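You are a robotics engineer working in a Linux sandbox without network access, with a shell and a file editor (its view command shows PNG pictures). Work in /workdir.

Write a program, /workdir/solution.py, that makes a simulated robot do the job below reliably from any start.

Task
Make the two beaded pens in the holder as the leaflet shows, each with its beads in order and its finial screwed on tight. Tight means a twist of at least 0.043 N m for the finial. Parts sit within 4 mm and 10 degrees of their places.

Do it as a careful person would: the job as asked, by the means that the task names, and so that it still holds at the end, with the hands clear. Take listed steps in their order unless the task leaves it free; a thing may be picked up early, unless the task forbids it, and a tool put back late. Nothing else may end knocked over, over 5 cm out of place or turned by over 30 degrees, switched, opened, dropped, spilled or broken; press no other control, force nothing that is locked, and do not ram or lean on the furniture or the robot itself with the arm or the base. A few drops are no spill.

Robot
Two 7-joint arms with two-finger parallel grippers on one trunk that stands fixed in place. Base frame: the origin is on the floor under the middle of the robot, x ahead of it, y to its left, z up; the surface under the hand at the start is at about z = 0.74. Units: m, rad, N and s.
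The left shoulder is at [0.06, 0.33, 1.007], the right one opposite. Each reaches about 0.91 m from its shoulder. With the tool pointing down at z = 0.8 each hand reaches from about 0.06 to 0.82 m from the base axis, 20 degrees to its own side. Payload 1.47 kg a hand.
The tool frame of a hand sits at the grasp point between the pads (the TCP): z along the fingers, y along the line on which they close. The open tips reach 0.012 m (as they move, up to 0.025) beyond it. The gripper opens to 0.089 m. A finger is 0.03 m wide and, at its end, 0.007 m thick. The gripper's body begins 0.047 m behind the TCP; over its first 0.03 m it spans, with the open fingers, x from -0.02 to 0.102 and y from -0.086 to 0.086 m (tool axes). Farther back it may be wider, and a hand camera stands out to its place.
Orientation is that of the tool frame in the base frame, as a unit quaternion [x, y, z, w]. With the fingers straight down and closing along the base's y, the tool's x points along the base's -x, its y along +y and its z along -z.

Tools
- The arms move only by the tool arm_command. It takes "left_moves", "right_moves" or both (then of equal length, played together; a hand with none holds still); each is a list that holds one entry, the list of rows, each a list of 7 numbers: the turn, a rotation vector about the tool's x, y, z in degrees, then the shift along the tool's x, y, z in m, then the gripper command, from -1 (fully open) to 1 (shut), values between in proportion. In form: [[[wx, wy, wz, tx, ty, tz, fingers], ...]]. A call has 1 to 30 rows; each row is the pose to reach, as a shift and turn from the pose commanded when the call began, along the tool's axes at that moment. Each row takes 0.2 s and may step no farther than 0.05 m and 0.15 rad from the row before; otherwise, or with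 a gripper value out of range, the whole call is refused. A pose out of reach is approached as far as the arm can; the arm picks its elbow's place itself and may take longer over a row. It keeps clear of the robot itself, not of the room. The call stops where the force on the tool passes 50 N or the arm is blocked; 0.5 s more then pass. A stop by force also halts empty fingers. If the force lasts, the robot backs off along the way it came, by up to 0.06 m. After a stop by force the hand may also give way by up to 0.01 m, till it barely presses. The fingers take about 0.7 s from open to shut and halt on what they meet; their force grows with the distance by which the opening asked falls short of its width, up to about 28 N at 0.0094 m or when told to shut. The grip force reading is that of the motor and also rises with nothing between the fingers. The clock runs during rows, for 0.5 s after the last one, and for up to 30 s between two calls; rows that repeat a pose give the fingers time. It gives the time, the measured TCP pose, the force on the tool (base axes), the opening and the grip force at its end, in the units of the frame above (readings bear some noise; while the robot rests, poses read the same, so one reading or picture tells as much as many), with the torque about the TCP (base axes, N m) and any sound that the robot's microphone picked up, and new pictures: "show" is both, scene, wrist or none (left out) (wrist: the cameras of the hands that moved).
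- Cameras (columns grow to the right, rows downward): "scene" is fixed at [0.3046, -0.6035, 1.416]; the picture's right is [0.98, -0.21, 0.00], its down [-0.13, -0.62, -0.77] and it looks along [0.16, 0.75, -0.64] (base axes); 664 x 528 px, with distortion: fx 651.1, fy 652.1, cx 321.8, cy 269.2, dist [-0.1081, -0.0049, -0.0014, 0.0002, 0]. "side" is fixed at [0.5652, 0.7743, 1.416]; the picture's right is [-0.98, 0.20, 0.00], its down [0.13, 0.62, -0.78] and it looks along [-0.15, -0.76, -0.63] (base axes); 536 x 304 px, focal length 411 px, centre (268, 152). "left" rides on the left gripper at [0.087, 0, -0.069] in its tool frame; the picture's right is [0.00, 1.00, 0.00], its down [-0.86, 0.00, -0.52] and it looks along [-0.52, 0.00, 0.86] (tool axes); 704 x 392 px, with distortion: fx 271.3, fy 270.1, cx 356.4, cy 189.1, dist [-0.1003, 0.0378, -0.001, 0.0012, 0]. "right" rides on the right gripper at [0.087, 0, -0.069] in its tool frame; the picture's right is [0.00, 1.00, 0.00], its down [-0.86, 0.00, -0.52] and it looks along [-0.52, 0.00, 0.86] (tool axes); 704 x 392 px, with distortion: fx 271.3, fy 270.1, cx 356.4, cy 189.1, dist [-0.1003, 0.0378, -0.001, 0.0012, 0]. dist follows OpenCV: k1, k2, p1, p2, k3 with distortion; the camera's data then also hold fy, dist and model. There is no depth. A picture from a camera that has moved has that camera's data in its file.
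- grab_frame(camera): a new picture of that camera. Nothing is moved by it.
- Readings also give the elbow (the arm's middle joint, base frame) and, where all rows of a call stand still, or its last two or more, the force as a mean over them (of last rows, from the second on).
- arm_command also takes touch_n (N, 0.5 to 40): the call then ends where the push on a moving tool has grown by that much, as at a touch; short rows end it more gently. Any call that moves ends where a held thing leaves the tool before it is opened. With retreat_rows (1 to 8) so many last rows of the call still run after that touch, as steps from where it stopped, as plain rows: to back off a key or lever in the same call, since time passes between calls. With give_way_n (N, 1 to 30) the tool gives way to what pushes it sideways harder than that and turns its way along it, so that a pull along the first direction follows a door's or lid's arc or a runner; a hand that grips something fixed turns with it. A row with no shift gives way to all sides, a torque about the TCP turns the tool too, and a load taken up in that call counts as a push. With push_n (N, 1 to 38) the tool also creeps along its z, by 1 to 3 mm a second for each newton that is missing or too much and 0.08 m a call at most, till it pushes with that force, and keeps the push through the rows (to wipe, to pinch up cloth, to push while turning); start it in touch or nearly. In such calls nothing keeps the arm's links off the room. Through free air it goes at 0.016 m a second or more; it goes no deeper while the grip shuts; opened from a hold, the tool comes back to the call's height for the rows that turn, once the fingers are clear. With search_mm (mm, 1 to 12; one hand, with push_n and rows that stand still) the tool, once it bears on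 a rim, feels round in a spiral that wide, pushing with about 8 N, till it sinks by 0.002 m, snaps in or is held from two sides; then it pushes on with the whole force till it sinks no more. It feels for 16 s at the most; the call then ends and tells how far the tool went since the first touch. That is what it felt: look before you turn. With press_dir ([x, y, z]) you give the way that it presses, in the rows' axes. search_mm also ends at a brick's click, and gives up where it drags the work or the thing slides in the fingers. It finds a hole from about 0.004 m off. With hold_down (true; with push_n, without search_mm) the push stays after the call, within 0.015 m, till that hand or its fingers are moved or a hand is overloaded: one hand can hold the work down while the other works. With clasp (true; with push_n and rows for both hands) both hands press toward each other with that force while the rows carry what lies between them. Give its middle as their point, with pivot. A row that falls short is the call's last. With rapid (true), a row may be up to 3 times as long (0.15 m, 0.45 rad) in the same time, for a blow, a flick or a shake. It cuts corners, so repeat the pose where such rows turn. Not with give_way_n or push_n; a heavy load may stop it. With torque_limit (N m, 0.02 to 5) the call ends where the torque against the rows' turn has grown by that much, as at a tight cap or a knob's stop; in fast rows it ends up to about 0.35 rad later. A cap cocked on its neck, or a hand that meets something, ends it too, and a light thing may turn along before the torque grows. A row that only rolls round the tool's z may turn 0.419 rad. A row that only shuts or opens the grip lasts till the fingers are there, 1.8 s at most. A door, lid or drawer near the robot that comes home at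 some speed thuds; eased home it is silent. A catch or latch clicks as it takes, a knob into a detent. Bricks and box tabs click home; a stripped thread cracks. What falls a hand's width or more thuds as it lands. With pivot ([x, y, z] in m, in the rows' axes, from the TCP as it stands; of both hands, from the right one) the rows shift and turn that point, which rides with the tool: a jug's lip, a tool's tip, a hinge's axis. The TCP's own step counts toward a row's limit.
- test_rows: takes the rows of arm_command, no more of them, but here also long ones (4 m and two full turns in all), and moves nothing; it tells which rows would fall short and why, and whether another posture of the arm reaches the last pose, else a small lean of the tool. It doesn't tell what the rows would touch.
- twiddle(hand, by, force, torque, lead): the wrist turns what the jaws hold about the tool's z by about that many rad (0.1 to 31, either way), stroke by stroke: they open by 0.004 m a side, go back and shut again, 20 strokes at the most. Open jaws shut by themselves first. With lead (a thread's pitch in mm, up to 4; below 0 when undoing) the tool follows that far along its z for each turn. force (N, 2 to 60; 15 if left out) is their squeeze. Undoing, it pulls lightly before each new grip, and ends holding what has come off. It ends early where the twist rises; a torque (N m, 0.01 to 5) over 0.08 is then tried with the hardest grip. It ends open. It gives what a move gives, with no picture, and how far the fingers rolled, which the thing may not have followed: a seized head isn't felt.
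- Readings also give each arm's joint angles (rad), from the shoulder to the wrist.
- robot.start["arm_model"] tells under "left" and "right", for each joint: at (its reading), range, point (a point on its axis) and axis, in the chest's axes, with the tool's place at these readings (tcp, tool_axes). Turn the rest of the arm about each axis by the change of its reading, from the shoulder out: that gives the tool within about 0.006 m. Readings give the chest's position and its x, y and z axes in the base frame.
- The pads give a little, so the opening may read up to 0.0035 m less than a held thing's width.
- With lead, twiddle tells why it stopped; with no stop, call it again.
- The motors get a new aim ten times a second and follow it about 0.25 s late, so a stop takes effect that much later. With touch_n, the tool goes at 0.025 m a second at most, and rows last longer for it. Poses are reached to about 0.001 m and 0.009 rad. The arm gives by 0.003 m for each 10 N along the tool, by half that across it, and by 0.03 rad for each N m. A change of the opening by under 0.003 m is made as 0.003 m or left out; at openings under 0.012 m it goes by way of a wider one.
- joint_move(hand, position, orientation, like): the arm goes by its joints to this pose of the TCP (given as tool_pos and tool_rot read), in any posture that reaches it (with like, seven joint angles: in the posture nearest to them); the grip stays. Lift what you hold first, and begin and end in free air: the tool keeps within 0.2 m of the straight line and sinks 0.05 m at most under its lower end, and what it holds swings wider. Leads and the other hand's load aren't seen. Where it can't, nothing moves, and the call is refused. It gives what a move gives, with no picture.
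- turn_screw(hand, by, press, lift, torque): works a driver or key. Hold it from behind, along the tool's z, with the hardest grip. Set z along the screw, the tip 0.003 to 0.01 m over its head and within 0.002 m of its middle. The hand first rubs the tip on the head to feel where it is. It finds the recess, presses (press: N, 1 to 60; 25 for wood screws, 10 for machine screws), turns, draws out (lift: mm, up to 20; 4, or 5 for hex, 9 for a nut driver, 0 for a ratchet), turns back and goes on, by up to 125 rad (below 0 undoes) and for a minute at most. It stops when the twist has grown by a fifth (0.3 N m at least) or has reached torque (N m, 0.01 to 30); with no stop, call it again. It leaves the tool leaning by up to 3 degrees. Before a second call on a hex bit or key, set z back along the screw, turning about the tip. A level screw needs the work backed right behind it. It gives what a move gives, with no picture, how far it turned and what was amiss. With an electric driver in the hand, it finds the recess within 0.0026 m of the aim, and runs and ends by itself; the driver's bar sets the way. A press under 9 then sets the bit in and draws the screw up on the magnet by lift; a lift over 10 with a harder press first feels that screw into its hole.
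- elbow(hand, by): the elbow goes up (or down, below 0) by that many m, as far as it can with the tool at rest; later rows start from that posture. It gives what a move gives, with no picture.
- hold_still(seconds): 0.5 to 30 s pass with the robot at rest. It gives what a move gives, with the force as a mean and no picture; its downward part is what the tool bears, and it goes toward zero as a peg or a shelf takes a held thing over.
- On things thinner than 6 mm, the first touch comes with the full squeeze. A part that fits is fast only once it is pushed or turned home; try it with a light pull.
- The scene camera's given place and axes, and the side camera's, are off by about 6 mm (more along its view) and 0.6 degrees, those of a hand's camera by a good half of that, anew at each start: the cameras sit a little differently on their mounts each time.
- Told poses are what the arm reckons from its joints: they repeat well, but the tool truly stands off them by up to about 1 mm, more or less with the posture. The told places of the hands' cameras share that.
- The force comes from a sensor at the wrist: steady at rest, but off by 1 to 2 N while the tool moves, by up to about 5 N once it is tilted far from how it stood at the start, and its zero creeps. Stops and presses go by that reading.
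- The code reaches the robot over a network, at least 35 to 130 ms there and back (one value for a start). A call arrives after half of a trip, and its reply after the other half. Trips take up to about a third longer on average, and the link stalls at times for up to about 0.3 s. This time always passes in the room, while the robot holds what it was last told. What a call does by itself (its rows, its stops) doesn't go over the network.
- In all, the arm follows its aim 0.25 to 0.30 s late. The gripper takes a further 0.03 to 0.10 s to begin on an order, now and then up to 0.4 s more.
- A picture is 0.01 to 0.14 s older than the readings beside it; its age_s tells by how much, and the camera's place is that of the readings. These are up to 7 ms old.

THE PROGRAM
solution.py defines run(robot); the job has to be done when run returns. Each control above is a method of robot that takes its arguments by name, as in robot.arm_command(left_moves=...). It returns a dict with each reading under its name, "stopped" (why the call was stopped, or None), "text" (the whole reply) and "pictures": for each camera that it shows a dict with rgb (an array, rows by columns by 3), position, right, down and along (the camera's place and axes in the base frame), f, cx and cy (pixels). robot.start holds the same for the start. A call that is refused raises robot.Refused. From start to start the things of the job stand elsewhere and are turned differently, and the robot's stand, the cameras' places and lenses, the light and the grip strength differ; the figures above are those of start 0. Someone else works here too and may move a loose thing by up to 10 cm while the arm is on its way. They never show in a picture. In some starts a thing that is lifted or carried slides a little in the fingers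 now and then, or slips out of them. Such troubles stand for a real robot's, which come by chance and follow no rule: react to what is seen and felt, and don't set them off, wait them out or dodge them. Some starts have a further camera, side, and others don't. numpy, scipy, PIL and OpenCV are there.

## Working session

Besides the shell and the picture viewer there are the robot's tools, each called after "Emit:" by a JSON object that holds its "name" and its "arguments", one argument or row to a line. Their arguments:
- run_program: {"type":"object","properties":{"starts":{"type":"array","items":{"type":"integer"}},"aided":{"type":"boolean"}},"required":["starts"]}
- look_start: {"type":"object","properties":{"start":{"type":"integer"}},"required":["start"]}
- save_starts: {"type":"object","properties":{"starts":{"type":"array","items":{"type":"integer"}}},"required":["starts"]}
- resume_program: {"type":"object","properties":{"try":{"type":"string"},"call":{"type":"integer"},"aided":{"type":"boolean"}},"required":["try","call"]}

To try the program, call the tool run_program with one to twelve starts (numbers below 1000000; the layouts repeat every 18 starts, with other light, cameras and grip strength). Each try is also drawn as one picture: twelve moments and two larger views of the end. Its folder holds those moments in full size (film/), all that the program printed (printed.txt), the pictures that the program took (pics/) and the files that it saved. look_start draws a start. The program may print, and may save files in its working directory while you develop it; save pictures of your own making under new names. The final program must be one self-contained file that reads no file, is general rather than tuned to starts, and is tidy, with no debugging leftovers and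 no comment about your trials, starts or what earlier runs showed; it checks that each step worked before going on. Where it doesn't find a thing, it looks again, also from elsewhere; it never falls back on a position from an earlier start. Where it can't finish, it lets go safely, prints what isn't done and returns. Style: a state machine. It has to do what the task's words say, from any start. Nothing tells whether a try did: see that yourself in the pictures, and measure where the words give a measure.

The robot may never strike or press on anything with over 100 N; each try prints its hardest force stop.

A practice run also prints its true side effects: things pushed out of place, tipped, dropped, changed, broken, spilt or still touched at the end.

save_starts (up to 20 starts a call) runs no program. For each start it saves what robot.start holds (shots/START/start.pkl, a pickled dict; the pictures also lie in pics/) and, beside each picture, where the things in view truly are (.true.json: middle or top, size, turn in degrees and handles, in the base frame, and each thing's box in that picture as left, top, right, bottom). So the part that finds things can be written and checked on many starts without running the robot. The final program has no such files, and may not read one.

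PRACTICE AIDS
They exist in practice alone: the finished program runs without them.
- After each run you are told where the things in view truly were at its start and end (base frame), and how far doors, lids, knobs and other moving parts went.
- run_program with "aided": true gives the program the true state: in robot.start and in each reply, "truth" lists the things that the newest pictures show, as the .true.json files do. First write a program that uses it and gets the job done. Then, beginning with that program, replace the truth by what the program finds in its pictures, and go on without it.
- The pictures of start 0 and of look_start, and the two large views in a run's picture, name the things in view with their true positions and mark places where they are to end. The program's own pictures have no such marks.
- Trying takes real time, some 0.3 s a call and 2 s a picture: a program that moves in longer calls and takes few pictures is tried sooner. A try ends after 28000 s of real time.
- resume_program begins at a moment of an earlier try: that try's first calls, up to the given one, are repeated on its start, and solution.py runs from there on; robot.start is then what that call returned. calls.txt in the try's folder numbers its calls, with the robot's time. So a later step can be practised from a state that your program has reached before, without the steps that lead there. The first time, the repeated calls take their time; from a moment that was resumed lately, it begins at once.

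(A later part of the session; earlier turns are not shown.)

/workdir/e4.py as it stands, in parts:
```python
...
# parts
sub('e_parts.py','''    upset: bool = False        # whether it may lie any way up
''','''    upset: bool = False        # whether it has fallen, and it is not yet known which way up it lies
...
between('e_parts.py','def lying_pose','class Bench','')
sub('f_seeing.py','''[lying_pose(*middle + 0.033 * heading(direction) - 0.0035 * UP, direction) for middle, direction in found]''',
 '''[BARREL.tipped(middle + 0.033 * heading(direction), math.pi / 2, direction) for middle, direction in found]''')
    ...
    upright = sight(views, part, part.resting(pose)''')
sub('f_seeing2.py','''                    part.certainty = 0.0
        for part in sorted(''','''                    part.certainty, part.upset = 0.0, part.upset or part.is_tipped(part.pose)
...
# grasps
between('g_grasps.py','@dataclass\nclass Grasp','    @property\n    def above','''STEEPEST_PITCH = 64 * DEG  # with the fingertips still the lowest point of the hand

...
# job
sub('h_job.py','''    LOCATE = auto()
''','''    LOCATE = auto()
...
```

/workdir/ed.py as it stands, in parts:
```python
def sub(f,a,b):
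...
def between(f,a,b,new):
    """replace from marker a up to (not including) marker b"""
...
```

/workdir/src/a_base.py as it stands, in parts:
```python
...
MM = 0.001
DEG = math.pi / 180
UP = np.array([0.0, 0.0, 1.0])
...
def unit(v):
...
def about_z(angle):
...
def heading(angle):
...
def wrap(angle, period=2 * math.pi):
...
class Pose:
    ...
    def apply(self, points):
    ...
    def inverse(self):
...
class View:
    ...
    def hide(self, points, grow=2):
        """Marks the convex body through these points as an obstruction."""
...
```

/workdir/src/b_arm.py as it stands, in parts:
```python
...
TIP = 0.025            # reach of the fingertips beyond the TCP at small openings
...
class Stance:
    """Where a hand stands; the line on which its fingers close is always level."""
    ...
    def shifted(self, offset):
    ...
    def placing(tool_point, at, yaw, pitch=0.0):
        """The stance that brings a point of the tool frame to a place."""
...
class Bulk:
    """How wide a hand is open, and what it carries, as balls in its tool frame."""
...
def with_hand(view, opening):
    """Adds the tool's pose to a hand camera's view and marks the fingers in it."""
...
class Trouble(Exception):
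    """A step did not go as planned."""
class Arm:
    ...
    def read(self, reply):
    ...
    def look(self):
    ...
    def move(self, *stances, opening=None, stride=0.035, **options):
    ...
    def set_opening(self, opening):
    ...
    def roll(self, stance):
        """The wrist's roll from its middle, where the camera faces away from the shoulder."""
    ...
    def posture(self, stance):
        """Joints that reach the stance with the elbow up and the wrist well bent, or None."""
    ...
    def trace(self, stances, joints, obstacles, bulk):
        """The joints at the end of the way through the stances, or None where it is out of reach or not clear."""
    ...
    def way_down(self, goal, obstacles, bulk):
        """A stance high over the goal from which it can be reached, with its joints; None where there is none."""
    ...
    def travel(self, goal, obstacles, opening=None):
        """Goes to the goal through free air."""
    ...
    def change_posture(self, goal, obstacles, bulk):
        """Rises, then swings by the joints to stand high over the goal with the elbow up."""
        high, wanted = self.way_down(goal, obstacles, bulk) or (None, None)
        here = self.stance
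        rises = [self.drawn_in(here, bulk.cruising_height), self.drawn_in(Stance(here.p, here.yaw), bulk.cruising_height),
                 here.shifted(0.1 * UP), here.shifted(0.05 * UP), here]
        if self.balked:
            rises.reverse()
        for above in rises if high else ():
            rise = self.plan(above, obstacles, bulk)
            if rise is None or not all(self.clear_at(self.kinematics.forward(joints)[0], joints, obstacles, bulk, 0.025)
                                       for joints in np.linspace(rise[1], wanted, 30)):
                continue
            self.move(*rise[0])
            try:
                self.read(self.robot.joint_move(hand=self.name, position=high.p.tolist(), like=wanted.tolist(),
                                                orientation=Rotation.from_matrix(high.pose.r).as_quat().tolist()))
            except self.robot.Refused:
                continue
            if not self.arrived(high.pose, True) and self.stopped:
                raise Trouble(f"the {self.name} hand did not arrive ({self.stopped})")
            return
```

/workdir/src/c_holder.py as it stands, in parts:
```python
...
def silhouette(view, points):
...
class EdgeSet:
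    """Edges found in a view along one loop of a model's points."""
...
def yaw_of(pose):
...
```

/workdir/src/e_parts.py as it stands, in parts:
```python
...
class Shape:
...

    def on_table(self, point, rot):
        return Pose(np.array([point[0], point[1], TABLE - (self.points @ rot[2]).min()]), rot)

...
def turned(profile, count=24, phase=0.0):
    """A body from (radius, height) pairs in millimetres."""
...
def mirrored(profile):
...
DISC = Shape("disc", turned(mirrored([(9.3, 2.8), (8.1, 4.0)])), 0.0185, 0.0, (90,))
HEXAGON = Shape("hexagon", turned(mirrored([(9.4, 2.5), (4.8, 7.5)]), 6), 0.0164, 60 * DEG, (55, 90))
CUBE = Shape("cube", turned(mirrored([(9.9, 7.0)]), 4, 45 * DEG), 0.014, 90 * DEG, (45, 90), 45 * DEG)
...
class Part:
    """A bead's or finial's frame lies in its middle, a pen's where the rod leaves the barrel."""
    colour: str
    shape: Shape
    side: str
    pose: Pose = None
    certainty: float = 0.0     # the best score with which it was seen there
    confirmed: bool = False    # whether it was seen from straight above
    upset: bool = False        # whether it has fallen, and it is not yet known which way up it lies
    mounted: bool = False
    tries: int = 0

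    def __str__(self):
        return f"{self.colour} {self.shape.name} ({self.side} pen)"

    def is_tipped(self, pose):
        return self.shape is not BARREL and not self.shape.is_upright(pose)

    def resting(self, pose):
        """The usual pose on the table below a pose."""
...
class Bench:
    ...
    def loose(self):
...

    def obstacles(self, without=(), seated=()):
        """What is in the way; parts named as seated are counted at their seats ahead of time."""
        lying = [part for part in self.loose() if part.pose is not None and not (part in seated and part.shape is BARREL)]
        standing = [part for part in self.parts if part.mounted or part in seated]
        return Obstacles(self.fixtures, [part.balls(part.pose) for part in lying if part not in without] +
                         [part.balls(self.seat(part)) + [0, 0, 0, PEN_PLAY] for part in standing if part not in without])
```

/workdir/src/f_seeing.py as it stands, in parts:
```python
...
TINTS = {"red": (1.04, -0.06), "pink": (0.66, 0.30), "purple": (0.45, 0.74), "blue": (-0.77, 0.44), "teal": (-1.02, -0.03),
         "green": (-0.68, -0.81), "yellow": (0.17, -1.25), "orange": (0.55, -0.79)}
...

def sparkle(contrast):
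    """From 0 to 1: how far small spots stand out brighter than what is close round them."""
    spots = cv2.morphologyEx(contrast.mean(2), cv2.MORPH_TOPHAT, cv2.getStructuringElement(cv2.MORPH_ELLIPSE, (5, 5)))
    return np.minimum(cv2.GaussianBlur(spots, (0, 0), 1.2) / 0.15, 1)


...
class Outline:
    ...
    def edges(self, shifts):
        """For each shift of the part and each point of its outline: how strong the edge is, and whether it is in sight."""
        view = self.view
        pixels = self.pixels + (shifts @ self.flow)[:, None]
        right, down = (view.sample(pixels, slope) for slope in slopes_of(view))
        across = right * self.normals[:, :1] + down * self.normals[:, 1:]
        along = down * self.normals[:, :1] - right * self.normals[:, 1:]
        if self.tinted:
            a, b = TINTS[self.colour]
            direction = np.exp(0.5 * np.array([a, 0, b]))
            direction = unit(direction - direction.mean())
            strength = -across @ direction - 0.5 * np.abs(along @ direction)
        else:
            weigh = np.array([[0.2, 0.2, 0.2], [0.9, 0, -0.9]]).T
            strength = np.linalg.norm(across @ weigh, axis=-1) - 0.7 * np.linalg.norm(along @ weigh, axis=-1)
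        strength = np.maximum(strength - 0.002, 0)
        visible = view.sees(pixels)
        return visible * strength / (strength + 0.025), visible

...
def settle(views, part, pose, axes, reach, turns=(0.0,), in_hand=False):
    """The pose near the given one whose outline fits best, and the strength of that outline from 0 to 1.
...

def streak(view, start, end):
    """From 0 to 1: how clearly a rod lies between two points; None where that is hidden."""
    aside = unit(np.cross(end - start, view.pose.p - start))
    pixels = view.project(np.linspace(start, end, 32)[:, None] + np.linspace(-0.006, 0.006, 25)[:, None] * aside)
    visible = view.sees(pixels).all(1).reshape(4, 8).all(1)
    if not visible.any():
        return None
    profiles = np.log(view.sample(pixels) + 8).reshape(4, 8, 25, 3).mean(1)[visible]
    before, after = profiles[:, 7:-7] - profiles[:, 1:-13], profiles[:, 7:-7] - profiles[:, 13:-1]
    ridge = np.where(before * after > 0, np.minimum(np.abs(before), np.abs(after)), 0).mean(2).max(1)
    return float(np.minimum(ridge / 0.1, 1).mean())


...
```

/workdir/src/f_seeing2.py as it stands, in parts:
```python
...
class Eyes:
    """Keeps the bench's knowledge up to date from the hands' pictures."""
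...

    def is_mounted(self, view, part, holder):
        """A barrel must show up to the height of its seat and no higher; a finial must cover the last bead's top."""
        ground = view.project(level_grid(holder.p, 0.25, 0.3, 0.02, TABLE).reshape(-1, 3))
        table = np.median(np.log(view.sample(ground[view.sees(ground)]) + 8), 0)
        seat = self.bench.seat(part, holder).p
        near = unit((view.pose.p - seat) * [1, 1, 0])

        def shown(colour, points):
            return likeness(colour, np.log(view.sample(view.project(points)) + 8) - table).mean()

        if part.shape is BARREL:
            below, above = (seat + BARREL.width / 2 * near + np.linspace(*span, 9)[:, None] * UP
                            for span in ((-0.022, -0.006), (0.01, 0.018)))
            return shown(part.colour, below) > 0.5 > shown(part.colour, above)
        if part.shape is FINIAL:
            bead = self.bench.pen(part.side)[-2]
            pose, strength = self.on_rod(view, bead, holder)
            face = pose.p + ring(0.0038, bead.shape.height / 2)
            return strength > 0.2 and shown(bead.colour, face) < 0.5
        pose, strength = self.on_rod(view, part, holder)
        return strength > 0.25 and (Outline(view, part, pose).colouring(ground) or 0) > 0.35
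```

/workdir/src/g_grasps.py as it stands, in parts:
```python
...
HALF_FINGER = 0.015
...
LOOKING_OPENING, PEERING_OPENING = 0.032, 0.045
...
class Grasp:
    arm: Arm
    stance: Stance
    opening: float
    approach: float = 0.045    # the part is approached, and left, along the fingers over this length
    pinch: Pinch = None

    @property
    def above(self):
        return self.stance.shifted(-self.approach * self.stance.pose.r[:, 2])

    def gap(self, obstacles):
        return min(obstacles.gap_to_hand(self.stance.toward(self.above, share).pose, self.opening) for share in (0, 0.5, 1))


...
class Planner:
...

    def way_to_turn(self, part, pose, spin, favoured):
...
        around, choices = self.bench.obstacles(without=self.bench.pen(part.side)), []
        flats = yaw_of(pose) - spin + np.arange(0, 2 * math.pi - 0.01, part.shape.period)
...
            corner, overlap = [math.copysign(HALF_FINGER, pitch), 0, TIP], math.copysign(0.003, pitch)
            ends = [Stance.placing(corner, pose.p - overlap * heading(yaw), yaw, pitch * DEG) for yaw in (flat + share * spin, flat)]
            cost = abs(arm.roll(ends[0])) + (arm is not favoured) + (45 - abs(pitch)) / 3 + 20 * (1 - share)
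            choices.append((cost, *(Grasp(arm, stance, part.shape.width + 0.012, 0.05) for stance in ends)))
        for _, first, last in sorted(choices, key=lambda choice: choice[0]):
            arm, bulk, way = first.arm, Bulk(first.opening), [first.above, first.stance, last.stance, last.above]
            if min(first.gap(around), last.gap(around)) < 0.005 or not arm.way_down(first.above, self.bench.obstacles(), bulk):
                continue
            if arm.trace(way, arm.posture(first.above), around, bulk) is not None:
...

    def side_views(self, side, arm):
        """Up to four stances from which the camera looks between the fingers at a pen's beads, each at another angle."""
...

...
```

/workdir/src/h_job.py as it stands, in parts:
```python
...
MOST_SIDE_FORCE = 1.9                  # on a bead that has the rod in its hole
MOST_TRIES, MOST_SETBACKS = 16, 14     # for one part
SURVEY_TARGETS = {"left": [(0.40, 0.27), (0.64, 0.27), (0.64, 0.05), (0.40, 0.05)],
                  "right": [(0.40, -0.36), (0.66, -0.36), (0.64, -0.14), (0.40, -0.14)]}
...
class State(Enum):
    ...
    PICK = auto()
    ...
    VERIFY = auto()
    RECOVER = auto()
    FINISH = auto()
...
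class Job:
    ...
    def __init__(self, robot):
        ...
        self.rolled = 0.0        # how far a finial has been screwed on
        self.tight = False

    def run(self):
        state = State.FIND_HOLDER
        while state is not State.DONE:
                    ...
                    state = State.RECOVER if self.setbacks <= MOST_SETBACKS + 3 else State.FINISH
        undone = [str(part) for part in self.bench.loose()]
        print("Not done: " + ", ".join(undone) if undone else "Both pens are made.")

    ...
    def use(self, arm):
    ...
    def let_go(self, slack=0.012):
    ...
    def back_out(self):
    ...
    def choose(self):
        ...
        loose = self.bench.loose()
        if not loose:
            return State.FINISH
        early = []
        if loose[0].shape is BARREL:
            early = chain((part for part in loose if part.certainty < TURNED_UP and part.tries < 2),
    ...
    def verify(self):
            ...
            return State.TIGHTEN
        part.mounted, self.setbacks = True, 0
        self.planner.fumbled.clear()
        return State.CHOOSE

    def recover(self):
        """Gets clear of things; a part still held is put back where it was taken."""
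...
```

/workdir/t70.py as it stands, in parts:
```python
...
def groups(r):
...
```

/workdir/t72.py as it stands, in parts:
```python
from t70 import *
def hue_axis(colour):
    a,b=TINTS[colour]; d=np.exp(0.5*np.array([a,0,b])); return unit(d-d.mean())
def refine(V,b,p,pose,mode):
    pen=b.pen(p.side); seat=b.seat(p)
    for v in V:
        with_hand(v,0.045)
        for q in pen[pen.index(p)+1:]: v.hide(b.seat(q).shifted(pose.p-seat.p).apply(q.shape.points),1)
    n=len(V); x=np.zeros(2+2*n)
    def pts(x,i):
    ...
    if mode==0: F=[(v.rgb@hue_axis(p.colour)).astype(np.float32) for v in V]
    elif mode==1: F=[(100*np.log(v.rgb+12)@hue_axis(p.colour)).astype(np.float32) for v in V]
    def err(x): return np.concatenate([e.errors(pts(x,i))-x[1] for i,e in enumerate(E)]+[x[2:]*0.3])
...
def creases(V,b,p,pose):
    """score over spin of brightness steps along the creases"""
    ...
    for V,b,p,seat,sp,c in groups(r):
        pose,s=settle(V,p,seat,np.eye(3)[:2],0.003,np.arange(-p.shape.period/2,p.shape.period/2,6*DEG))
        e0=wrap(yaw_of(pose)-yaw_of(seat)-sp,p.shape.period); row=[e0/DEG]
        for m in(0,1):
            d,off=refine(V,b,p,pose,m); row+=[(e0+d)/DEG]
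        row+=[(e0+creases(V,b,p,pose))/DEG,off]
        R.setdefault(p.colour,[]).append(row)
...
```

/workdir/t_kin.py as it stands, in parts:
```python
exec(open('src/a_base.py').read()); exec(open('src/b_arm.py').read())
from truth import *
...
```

```bash
cd /workdir && python - <<'E'
s=open('t72.py').read()
s=s.replace("        pose,s=settle(","        for v in V: with_hand(v,0.045)\n        pose,s=settle(")
s=s.replace("    elif mode==1: F=[(100*np.log(v.rgb+12)@hue_axis(p.colour)).astype(np.float32) for v in V]","    elif mode==1: F=[(2*v.rgb@hue_axis(p.colour)).astype(np.float32) for v in V]\n    elif mode==2: F=[(-2*v.rgb[...,1]+v.rgb@hue_axis(p.colour)).astype(np.float32) for v in V]")
s=s.replace("for m in(0,1):","for m in(0,1,2):").replace("row+=[(e0+creases(V,b,p,pose))/DEG,off]","row+=[off]")
open('t72.py','w').write(s)
E
timeout 500 python t72.py 039_start119 040_start123 041_start109 042_start122; python t70.py 040_start123 041_start109 >/dev/null
```

```text
orange
[[-2.  -2.7 -0.7  1.3 -2.  -1.7 -3.   2.7  4.7  1.  -3.3  0. ]
 [ 0.1  0.4 -1.2  0.8  1.5 -0.9  0.8 -0.8  1.6  0.7  0.   0.9]
 [ 0.1  0.4 -1.2  0.8  1.5 -0.9  0.8 -0.8  1.6  0.7  0.   0.9]
 [-0.2 -0.2  0.5  0.7 -0.2 -1.5  1.   1.8  1.9 -1.9 -1.7 -1.1]
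 [-0.  -0.  -0.  -0.1 -0.2 -0.2 -0.  -0.1 -0.2 -0.1 -0.2 -0.1]]
rms [2.4 0.9 0.9 1.2 0.1]
yellow
[[-0.7 -5.3  1.7 -0.3 -0.7  2.3  0.  -1.  -3.7  0.3  1.   1. ]
 [-0.  -0.5 -0.7 -0.1 -0.2  0.9 -1.   0.5 -0.8 -0.2  0.5 -0.1]
 [-0.  -0.5 -0.7 -0.1 -0.2  0.9 -1.   0.5 -0.8 -0.2  0.5 -0.1]
 [ 1.6  4.3  0.5  0.4 -0.6  0.4 -0.3 -0.2 -1.1  0.9 -0.3  0.5]
 [ 0.4  0.6  0.2  0.2  0.1  0.   0.2  0.3  0.1  0.1  0.1  0.2]]
rms [2.1 0.6 0.6 1.4 0.3]
green
[[ 0.3 -0.3  0.3 -2.3  0.3  1.3  4.   0.   0.3]
 [ 0.3  0.8 -0.2 -0.5 -0.1  0.   0.4 -0.4 -0.4]
 [ 0.3  0.8 -0.2 -0.5 -0.1  0.   0.4 -0.4 -0.4]
 [-0.2 -3.2 -0.5 -0.1  0.2 -5.1  1.4  0.8 -1.2]
 [ 0.2  0.4 -0.1  0.   0.1 -0.6  0.1  0.1  0. ]]
rms [1.6 0.4 0.4 2.1 0.2]
purple
[[ 0.3 -2.3  6.   0.  -2.   5.7 -2.7 -2.7 -2.3]
 [-4.6 -1.4 -0.   2.3  1.4 -0.2 -1.7 -0.1 -2.1]
 [-4.6 -1.4 -1.1  2.3  0.7 -0.2 -1.7 -0.1 -2.1]
 [-3.5  0.1 -2.   3.4 -1.1 -1.3 -2.2 -1.1 -0.9]
 [-0.8 -0.5 -0.5 -0.6 -0.6 -0.6 -0.8 -0.7 -0.3]]
rms [3.3 2.1 2.  2.  0.6]
```

View /workdir/tmp/a.png

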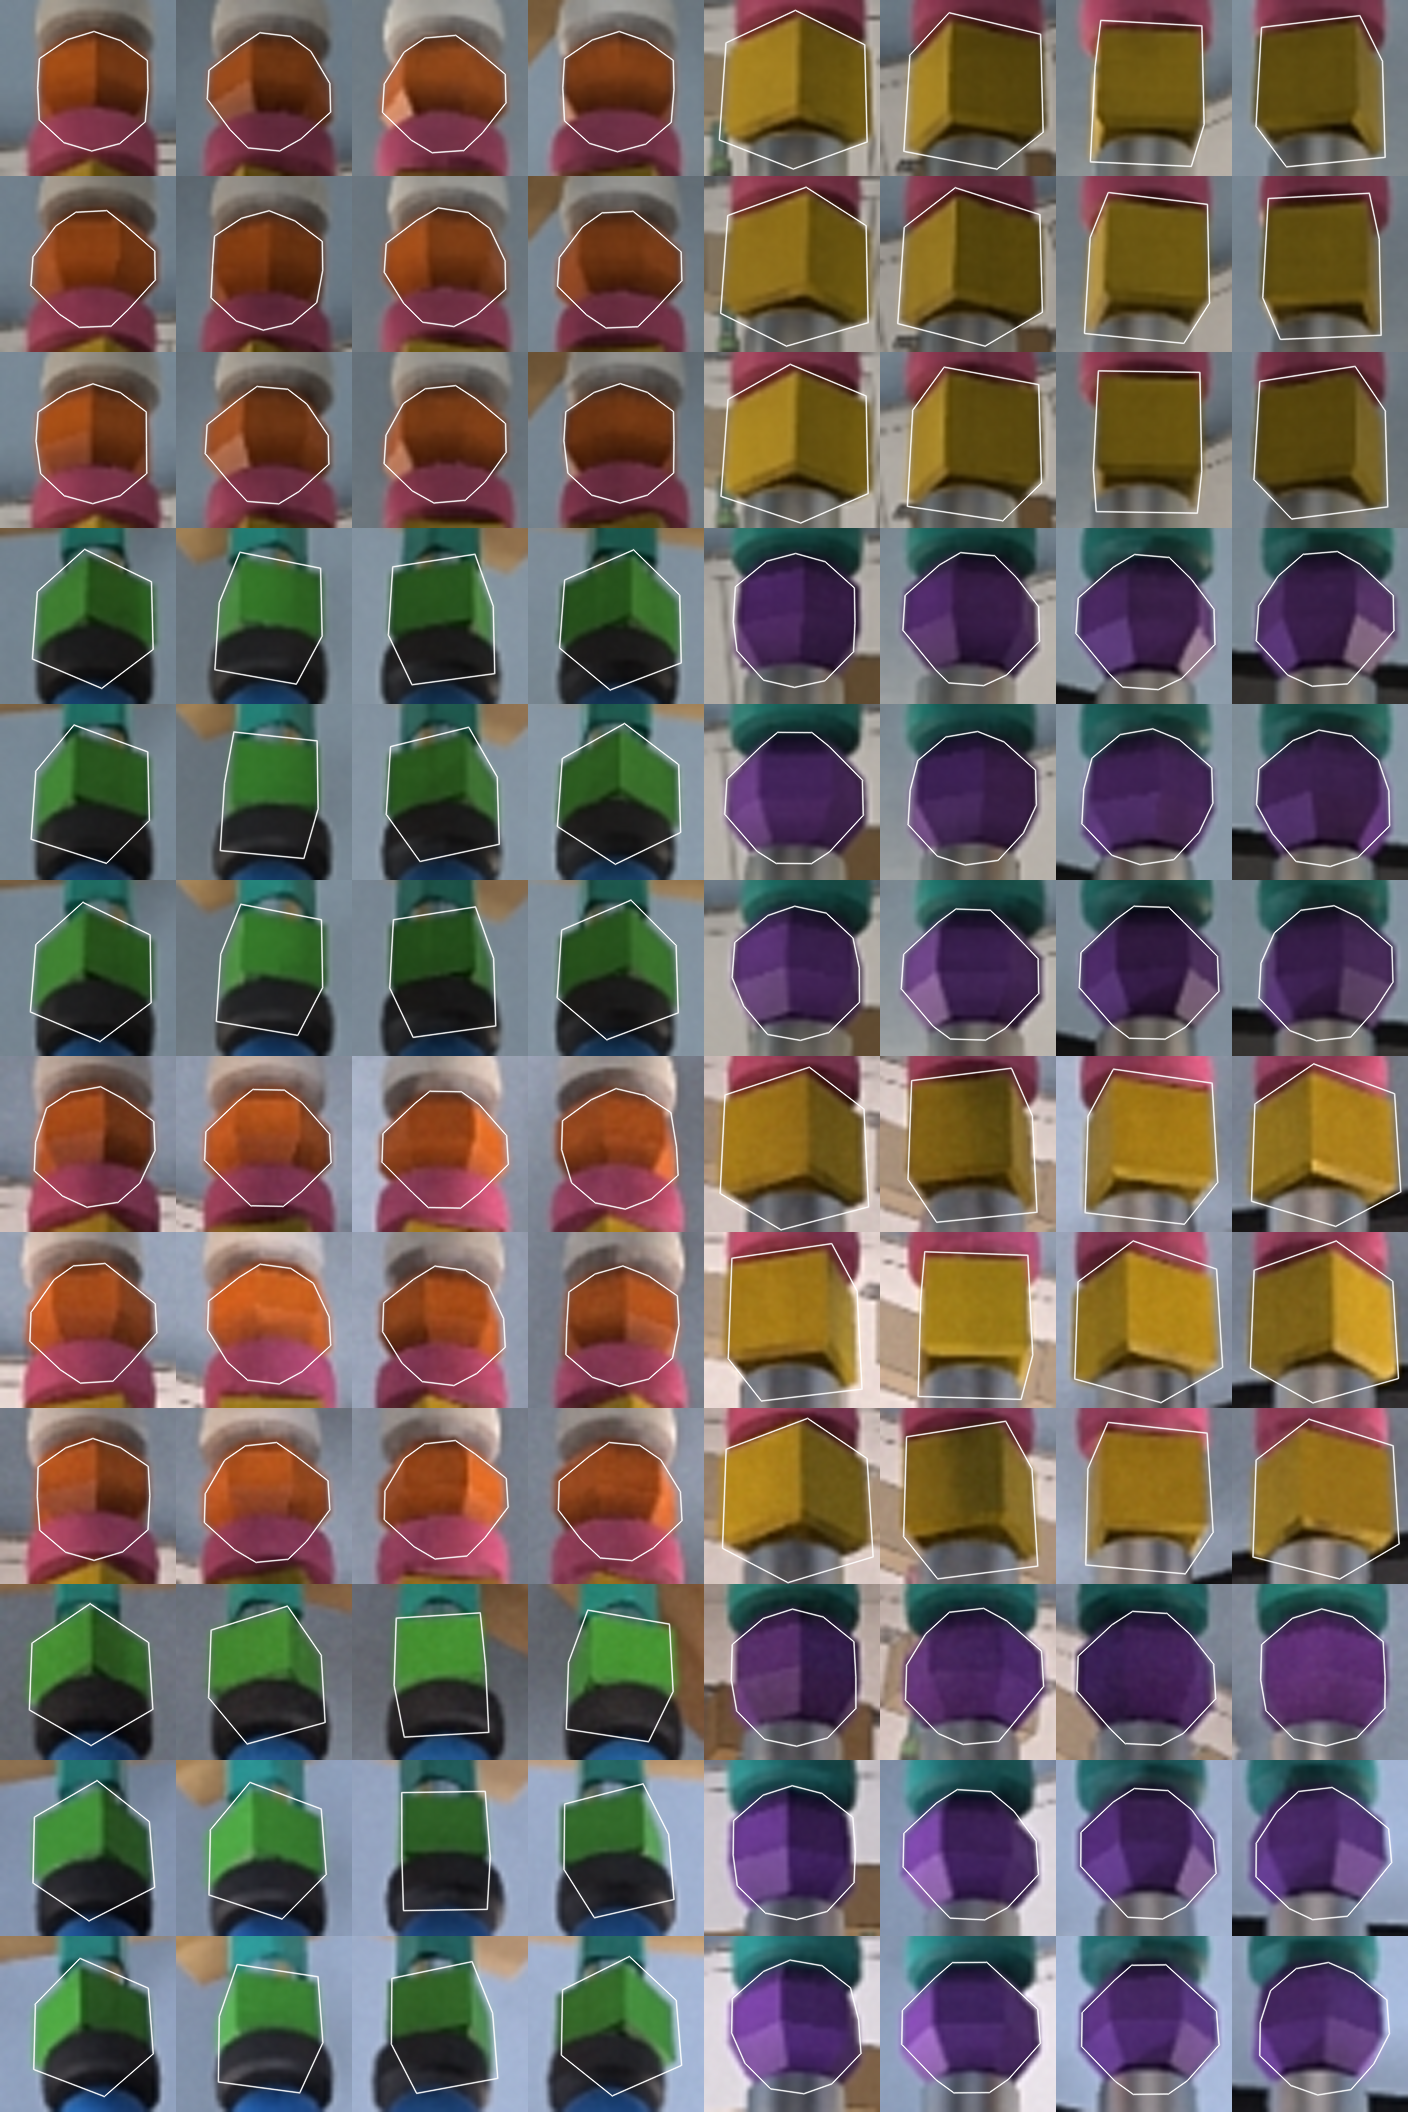

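```bash
cd /workdir && cat > t73.py <<'E'
from t72 import *
D=[]
for r in sys.argv[1:]:
    for V,b,p,seat,sp,c in groups(r):
        if p.shape is HEXAGON:
            for v in V: with_hand(v,0.045)
            pose,s=settle(V,p,seat,np.eye(3)[:2],0.003,np.arange(-p.shape.period/2,p.shape.period/2,6*DEG)); D.append((V,b,p,pose,wrap(yaw_of(pose)-yaw_of(seat)-sp,p.shape.period)))
for prof in([(9.4,2.5),(4.8,7.5)],[(9.4,2.5),(5.6,7.5)],[(9.4,3.0),(5.2,7.5)],[(9.4,2.5),(6.2,7.5)],[(9.4,3.3),(5.8,7.5)],[(9.4,2.0),(5.8,7.5)],[(9.6,2.5),(5.3,7.5)]):
    HEXAGON.points=turned(mirrored(prof),6); R={}
    for V,b,p,pose,e0 in D:
        d,off=refine(V,b,p,pose,0); R.setdefault(p.colour,[]).append(((e0+d)/DEG,off))
    print(prof,[(k,np.sqrt(np.mean(np.array(v)[:,0]**2)).round(1),np.abs(np.array(v)[:,0]).max().round(1),np.mean(v,0)[1].round(2)) for k,v in R.items()])
E
timeout 550 python t73.py 039_start119 040_start123 041_start109 042_start122 | sed 's/np.float64//g'
```

```text
[(9.4, 2.5), (4.8, 7.5)] [('orange', (0.9), (1.6), (-0.25)), ('purple', (2.1), (4.6), (-0.56))]
[(9.4, 2.5), (5.6, 7.5)] [('orange', (1.0), (1.7), (-0.26)), ('purple', (0.9), (1.5), (-0.27))]
[(9.4, 3.0), (5.2, 7.5)] [('orange', (0.7), (1.4), (-0.13)), ('purple', (0.7), (1.0), (-0.15))]
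[(9.4, 2.5), (6.2, 7.5)] [('orange', (1.4), (2.4), (-0.32)), ('purple', (1.1), (1.7), (-0.05))]
[(9.4, 3.3), (5.8, 7.5)] [('orange', (0.7), (1.4), (-0.16)), ('purple', (0.6), (1.5), (0.08))]
[(9.4, 2.0), (5.8, 7.5)] [('orange', (2.1), (3.8), (-0.58)), ('purple', (1.3), (2.7), (-0.46))]
[(9.6, 2.5), (5.3, 7.5)] [('orange', (0.9), (1.6), (0.03)), ('purple', (1.3), (1.9), (-0.18))]
```

```bash
cd /workdir && cat > e1.py <<'E'
from ed import *
sub('e_parts.py','mirrored([(9.4, 2.5), (4.8, 7.5)])','mirrored([(9.4, 3.0), (5.3, 7.5)])')
sub('e_parts.py','''    mounted: bool = False
''','''    mounted: bool = False
    square: bool = False       # whether it was seen to face as the leaflet shows, on the finished pen
''')
sub('e_parts.py','''    def is_tipped(self, pose):''','''    @property
    def has_corners(self):
        return self.shape is CUBE or self.shape is HEXAGON

    def is_tipped(self, pose):''')
sub('e_parts.py','''    def obstacles(self, without''','''    def askew(self):
        return [part for part in self.parts if part.has_corners and not part.square]

    def obstacles(self, without''')
sub('f_seeing.py','''def sparkle(''','''def hue_axis(colour):
    """The direction in which a colour departs from grey."""
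    red, blue = TINTS[colour]
    direction = np.exp(0.5 * np.array([red, 0, blue]))
    return unit(direction - direction.mean())


def sparkle(''')
sub('f_seeing.py','''            a, b = TINTS[self.colour]
            direction = np.exp(0.5 * np.array([a, 0, b]))
            direction = unit(direction - direction.mean())
            strength = -across @ direction - 0.5 * np.abs(along @ direction)
''','''            hue = hue_axis(self.colour)
            strength = -across @ hue - 0.5 * np.abs(along @ hue)
''')
sub('f_seeing.py','''def streak(''','''def fit_spin(views, part, pose):
    """Refines a bead's turn about its axis; its outline may swell a little, and shift in each view by itself."""
    hues = [(view.rgb @ hue_axis(part.colour)).astype(np.float32) for view in views]
    x = np.zeros(2 + 2 * len(views))

    def bodies(values):
        return [Pose(pose.p + MM * view.pose.r[:, :2] @ shift, about_z(values[0]) @ pose.r).apply(part.shape.points)
                for view, shift in zip(views, values[2:].reshape(-1, 2))]

    def errors(values):
        return np.concatenate([edge.errors(body) - values[1] for edge, body in zip(edges, bodies(values))] + [0.3 * values[2:]])

    for reach in (3, 2, 2):
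        edges = [EdgeSet(view, body, silhouette(view, body), hue, reach, step=1) for view, body, hue in zip(views, bodies(x), hues)]
        x = least_squares(errors, x, loss="soft_l1", f_scale=0.3, x_scale="jac", max_nfev=15).x
    return Pose(pose.p, about_z(x[0]) @ pose.r)


def streak(''')
sub('f_seeing2.py','''    def is_mounted(''','''    def from_the_side(self, views, part, holder):
        """A bead's pose in the holder's frame, from side views of its pen; marks the parts over it as hiding it."""
        pen, seat, period = self.bench.pen(part.side), self.bench.seat(part, holder), part.shape.period
        pose, strength = settle(views, part, seat, np.eye(3)[:2], 0.003, np.arange(-period / 2, period / 2, 6 * DEG))
        if strength < 0.2:
            raise Trouble(f"the {part.colour} bead is not seen well enough")
        for view, upper in product(views, pen[pen.index(part) + 1:]):
            view.hide(self.bench.seat(upper, holder).shifted(pose.p - seat.p).apply(upper.shape.points), 1)
        return holder.inverse() @ fit_spin(views, part, pose)

    def is_mounted(''')
between('g_grasps.py','    def way_to_turn(','    def side_views(','''    def way_to_turn(self, part, on_rod, favoured):
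        """Two grasps of a bead on its rod, by a corner of the pads alone, between which its spin is undone as far as can be."""
        obstacles, around = self.bench.obstacles(), self.bench.obstacles(without=self.bench.pen(part.side))
        spin, choices = part.shape.spin(on_rod), []
        flats = np.arange(0, 2 * math.pi - 0.01, part.shape.period)
        for arm, flat, pitch, share in product(self.arms, flats, (45, -45, 38, -38), (1, 0.5, 0)):
            pose, corner = arm.holder @ on_rod, [math.copysign(HALF_FINGER, pitch), 0, TIP]
            ends = [Stance.placing(corner, pose.p - math.copysign(0.003, pitch) * heading(yaw), yaw, pitch * DEG)
                    for yaw in yaw_of(pose) - spin + flat + np.array([share * spin, 0])]
            cost = abs(arm.roll(ends[0])) + (arm is not favoured) + (45 - abs(pitch)) / 3 + 20 * (1 - share)
            choices.append((cost, *(Grasp(arm, stance, part.shape.width + 0.012, 0.05) for stance in ends)))
        for _, first, last in sorted(choices, key=lambda choice: choice[0]):
            arm, bulk, way = first.arm, Bulk(first.opening), [first.above, first.stance, last.stance, last.above]
            if all(grasp.gap(around) > 0.005 and arm.way_down(grasp.above, obstacles, bulk) for grasp in (first, last)):
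                if arm.trace(way, arm.posture(first.above), around, bulk) is not None:
                    return first, last
        raise Trouble("there is no way to turn it")

''')
sub('e_parts.py','''    def on_table(self''','''    def spin(self, pose):
        """How far a pose in the holder's frame is turned from the way that the leaflet shows."""
        return wrap(yaw_of(pose) - self.seated_yaw, self.period)

    def on_table(self''')
sub('b_arm.py','''                 here.shifted(0.1 * UP), here.shifted(0.05 * UP), here]''','''                 here.shifted(0.1 * UP), here.shifted(0.05 * UP), here.shifted(-0.08 * here.pose.r[:, 2]), here]''')
sub('h_job.py','''    RECOVER = auto()''','''    GAUGE = auto()
    SQUARE = auto()
    RECOVER = auto()''')
sub('h_job.py','''MOST_TRIES, MOST_SETBACKS = 16, 14     # for one part
''','''MOST_SPIN, MOST_TURNS = 6 * DEG, 5     # for a bead with corners
MOST_TRIES, MOST_SETBACKS = 16, 14     # for one part
''')
sub('h_job.py','''        self.tight = False

''','''        self.tight = False
        self.on_rod = None       # the pose of a bead that is to be turned back, in the holder's frame

''')
sub('h_job.py','''        undone = [str(part) for part in self.bench.loose()]
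''','''        undone = [str(part) for part in self.bench.loose()] or [f"squaring the {part}" for part in self.bench.askew()]
''')
sub('h_job.py','''        if not loose:
            return State.FINISH
''','''        if not loose:
            self.part, self.target = next((part for part in self.bench.askew() if part.tries <= MOST_TURNS), None), None
            return State.GAUGE if self.part else State.FINISH
''')
sub('h_job.py','''        part.mounted, self.setbacks = True, 0
''','''        part.mounted, part.tries, self.setbacks = True, 0, 0
''')
sub('h_job.py','''    def recover(self):''','''    def gauge(self):
        """Starting a finial can spin the beads below it, so those with corners are looked at from the side."""
        self.part.tries += 1
        side, views = self.part.side, []
        options = [(arm, self.planner.side_views(side, arm)) for arm in self.arms]
        arm, stances = max(options, key=lambda option: (len(option[1]), option[0] is self.arm))
        if len(stances) < 2:
            raise Trouble("its pen cannot be looked at from the side")
        self.use(arm)
        for stance in stances:
            arm.travel(stance, self.bench.obstacles(), PEERING_OPENING)
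            views.append(arm.look())
        state = State.CHOOSE
        for bead in (part for part in reversed(self.bench.pen(side)) if part.has_corners):
            on_rod = self.eyes.from_the_side(views, bead, arm.holder)
            bead.square = abs(bead.shape.spin(on_rod)) <= MOST_SPIN
            if not bead.square and bead.tries <= MOST_TURNS:
                self.part, self.on_rod, state = bead, on_rod, State.SQUARE
        return state

    def square(self):
        """The bead is pinched and turned back; the others may turn along, so the pen is then gauged anew."""
        part = self.part
        first, last = self.planner.way_to_turn(part, self.on_rod, self.arm)
        arm = first.arm
        self.use(arm)
        arm.travel(first.above, self.bench.obstacles(), first.opening)
        for bead in self.bench.pen(part.side):
            bead.square = False
        self.way_out = first.above
        if not arm.move(first.stance, stride=0.01, touch_n=4):
            raise Trouble("the fingers met something")
        arm.set_opening(part.shape.width + 0.004)
        arm.set_opening(part.shape.width - 0.001)
        arm.move(last.stance, stride=0.002)
        self.way_out = last.above
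        self.let_go()
        self.back_out()
        return State.CHOOSE

    def recover(self):''')
E
python e1.py; cat > t74.py <<'E'
from t70 import *
R={}
for r in sys.argv[1:]:
    G=list(groups(r))
    for V,b,p,seat,sp,c in reversed(G):
        t=time.time(); H=Pose(seat.p,seat.r)@b.seat(p,Pose(np.zeros(3))).inverse()
        o=Eyes(b).from_the_side(V,p,H); R.setdefault(p.colour,[]).append(wrap(p.shape.spin(o)-sp,p.shape.period)/DEG)
for k,v in R.items(): print(k,np.round(v,1))
print(time.time()-t)
E
python t74.py 039_start119 040_start123 041_start109 042_start122; awk 'length>130{print FILENAME": "FNR}' src/*.py
```

```text
purple [-2.5 -0.4  0.5  0.6  1.1 -1.1  0.1  0.1 -0.8]
green [ 0.8  0.3 -0.1 -0.5 -0.2 -0.4  0.4  0.  -0.4]
yellow [-0.7 -0.5 -0.   0.9 -0.2 -0.1 -0.8  0.5 -1.  -0.1  0.5 -0.2]
orange [-1.3  0.3 -0.4 -0.8  1.5  0.6  0.5 -0.6  0.9  0.6 -0.3  0.1]
0.08133888244628906
src/f_seeing.py: 149
```

```bash
cd /workdir && wc -l src/*.py && cat build.sh && cat src/a_base.py && awk 'length>130{print FILENAME": "FNR}' src/*.py
```

```text
   150 src/a_base.py
   391 src/b_arm.py
   152 src/c_holder.py
    60 src/d_leaflet.py
   156 src/e_parts.py
   342 src/f_seeing.py
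   163 src/f_seeing2.py
   289 src/g_grasps.py
   460 src/h_job.py
  2163 total
#!/bin/bash
# usage: build.sh extra files
cat src/[a-y]_*.py "$@" > solution.py
"""Makes the two beaded pens of the leaflet.

The hands' cameras find the holder, the leaflet's board and the parts. The parts are then mounted one by one in the order
of the leaflet's steps: the pens go into the holder, the beads onto the rods, and the finials are screwed on to a torque.
Each part is looked at before it is taken, felt into its place and looked at again there. One that lies awkwardly is first
put down elsewhere, and one that has moved or fallen is searched for. The state machine is Job, at the end of this file.
"""
import math
from dataclasses import dataclass, field
from enum import Enum, auto
from itertools import chain, islice, product

import cv2
import numpy as np
from scipy import ndimage
from scipy.optimize import least_squares
from scipy.spatial.transform import Rotation

MM = 0.001
DEG = math.pi / 180
UP = np.array([0.0, 0.0, 1.0])
TABLE = 0.74


# ---------------------------------------------------------------- geometry

def unit(v):
    v = np.asarray(v, float)
    return v / np.maximum(np.linalg.norm(v, axis=-1, keepdims=True), 1e-12)


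def turn(rotvec):
    return cv2.Rodrigues(np.asarray(rotvec, float))[0]


def rotvec(rot):
    return Rotation.from_matrix(rot).as_rotvec()


def about_z(angle):
    c, s = math.cos(angle), math.sin(angle)
    return np.array([[c, -s, 0], [s, c, 0], [0, 0, 1.0]])


def about_y(angle):
    c, s = math.cos(angle), math.sin(angle)
    return np.array([[c, 0, s], [0, 1.0, 0], [-s, 0, c]])


def heading(angle):
    return np.array([math.cos(angle), math.sin(angle), 0.0])


def bearing(vector):
    return math.atan2(vector[1], vector[0])


def wrap(angle, period=2 * math.pi):
    return (angle + period / 2) % period - period / 2


def tool_rot(yaw, pitch=0.0):
    """Fingers down; yaw 0 has the camera on the robot's side, pitch swings the fingers toward the camera's side."""
    return about_z(yaw) @ np.diag([-1.0, 1.0, -1.0]) @ about_y(pitch)


def ring(radius, z, count=24, phase=0.0):
    a = phase + 2 * math.pi * np.arange(count) / count
    return np.stack([radius * np.cos(a), radius * np.sin(a), np.full(count, z)], 1)


def box_corners(low, high):
    return np.array([[x, y, z] for x in (low[0], high[0]) for y in (low[1], high[1]) for z in (low[2], high[2])], float)


@dataclass
class Pose:
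    p: np.ndarray
    r: np.ndarray = field(default_factory=lambda: np.eye(3))

    def __matmul__(self, other):
        return Pose(self.p + self.r @ other.p, self.r @ other.r)

    def apply(self, points):
        return np.asarray(points, float) @ self.r.T + self.p

    def inverse(self):
        return Pose(-self.r.T @ self.p, self.r.T)

    def shifted(self, offset):
        return Pose(self.p + offset, self.r)

    def toward(self, other, share):
        return Pose(self.p + share * (other.p - self.p), self.r @ turn(share * rotvec(self.r.T @ other.r)))


# ---------------------------------------------------------------- cameras

class View:
    """A picture with its camera; mount is the camera's true pose in its told frame (shift, rotation vector)."""

    def __init__(self, picture, mount=None):
        self.rgb = np.asarray(picture["rgb"])[:, :, :3].astype(np.float32)
        axes = np.stack([picture["right"], picture["down"], picture["along"]], 1).astype(float)
        left, _, right = np.linalg.svd(axes)
        self.told = Pose(np.array(picture["position"], float), left @ right)
        self.focal = np.array([picture["f"], picture.get("fy", picture["f"])], float)
        self.centre = np.array([picture["cx"], picture["cy"]], float)
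        self.dist = np.array(picture.get("dist", [0.0] * 5), float)
        self.hidden = np.zeros(self.rgb.shape[:2], np.float32)
        self.slopes = None
        self.set_mount(np.zeros(6) if mount is None else mount)

    def set_mount(self, mount):
        self.pose = self.told @ Pose(np.asarray(mount[:3]), turn(mount[3:]))

    def project(self, points):
        local = (np.asarray(points, float) - self.pose.p) @ self.pose.r
        depth = np.maximum(local[..., 2], 0.005)
        x, y = local[..., 0] / depth, local[..., 1] / depth
        k1, k2, p1, p2, k3 = self.dist
        rr = np.minimum(x * x + y * y, 3.0)
        gain = 1 + rr * (k1 + rr * (k2 + rr * k3))
        u = x * gain + 2 * p1 * x * y + p2 * (rr + 2 * x * x)
        v = y * gain + p1 * (rr + 2 * y * y) + 2 * p2 * x * y
        return np.stack([u, v], -1) * self.focal + self.centre

    def rays(self, pixels):
        pixels = np.asarray(pixels, float)
        normal = ((pixels - self.centre) / self.focal).reshape(-1, 1, 2)
        flat = cv2.undistortPointsIter(normal, np.eye(3), self.dist, None, None, (cv2.TERM_CRITERIA_COUNT, 20, 0))
        local = np.concatenate([flat.reshape(pixels.shape), np.ones(pixels.shape[:-1] + (1,))], -1)
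        return unit(local @ self.pose.r.T)

    def sample(self, pixels, image=None, border=0.0):
        image = self.rgb if image is None else image
        at = np.asarray(pixels, np.float32)
        grid = at.reshape(-1, at.shape[-2], 2) if at.ndim > 1 else at.reshape(1, 1, 2)
        out = cv2.remap(image, grid, None, cv2.INTER_LINEAR, borderMode=cv2.BORDER_CONSTANT, borderValue=[border] * 3)
        return out.reshape(at.shape[:-1] + image.shape[2:])

    def sees(self, pixels):
        return self.sample(pixels, self.hidden, border=1.0) < 0.05

    def hide(self, points, grow=2):
        """Marks the convex body through these points as an obstruction."""
        outline = cv2.convexHull(np.round(self.project(points)).astype(np.int32))
        cv2.fillConvexPoly(self.hidden, outline, 1.0)
        if grow:
            cv2.polylines(self.hidden, [outline], True, 1.0, 2 * grow)
src/f_seeing.py: 149
```

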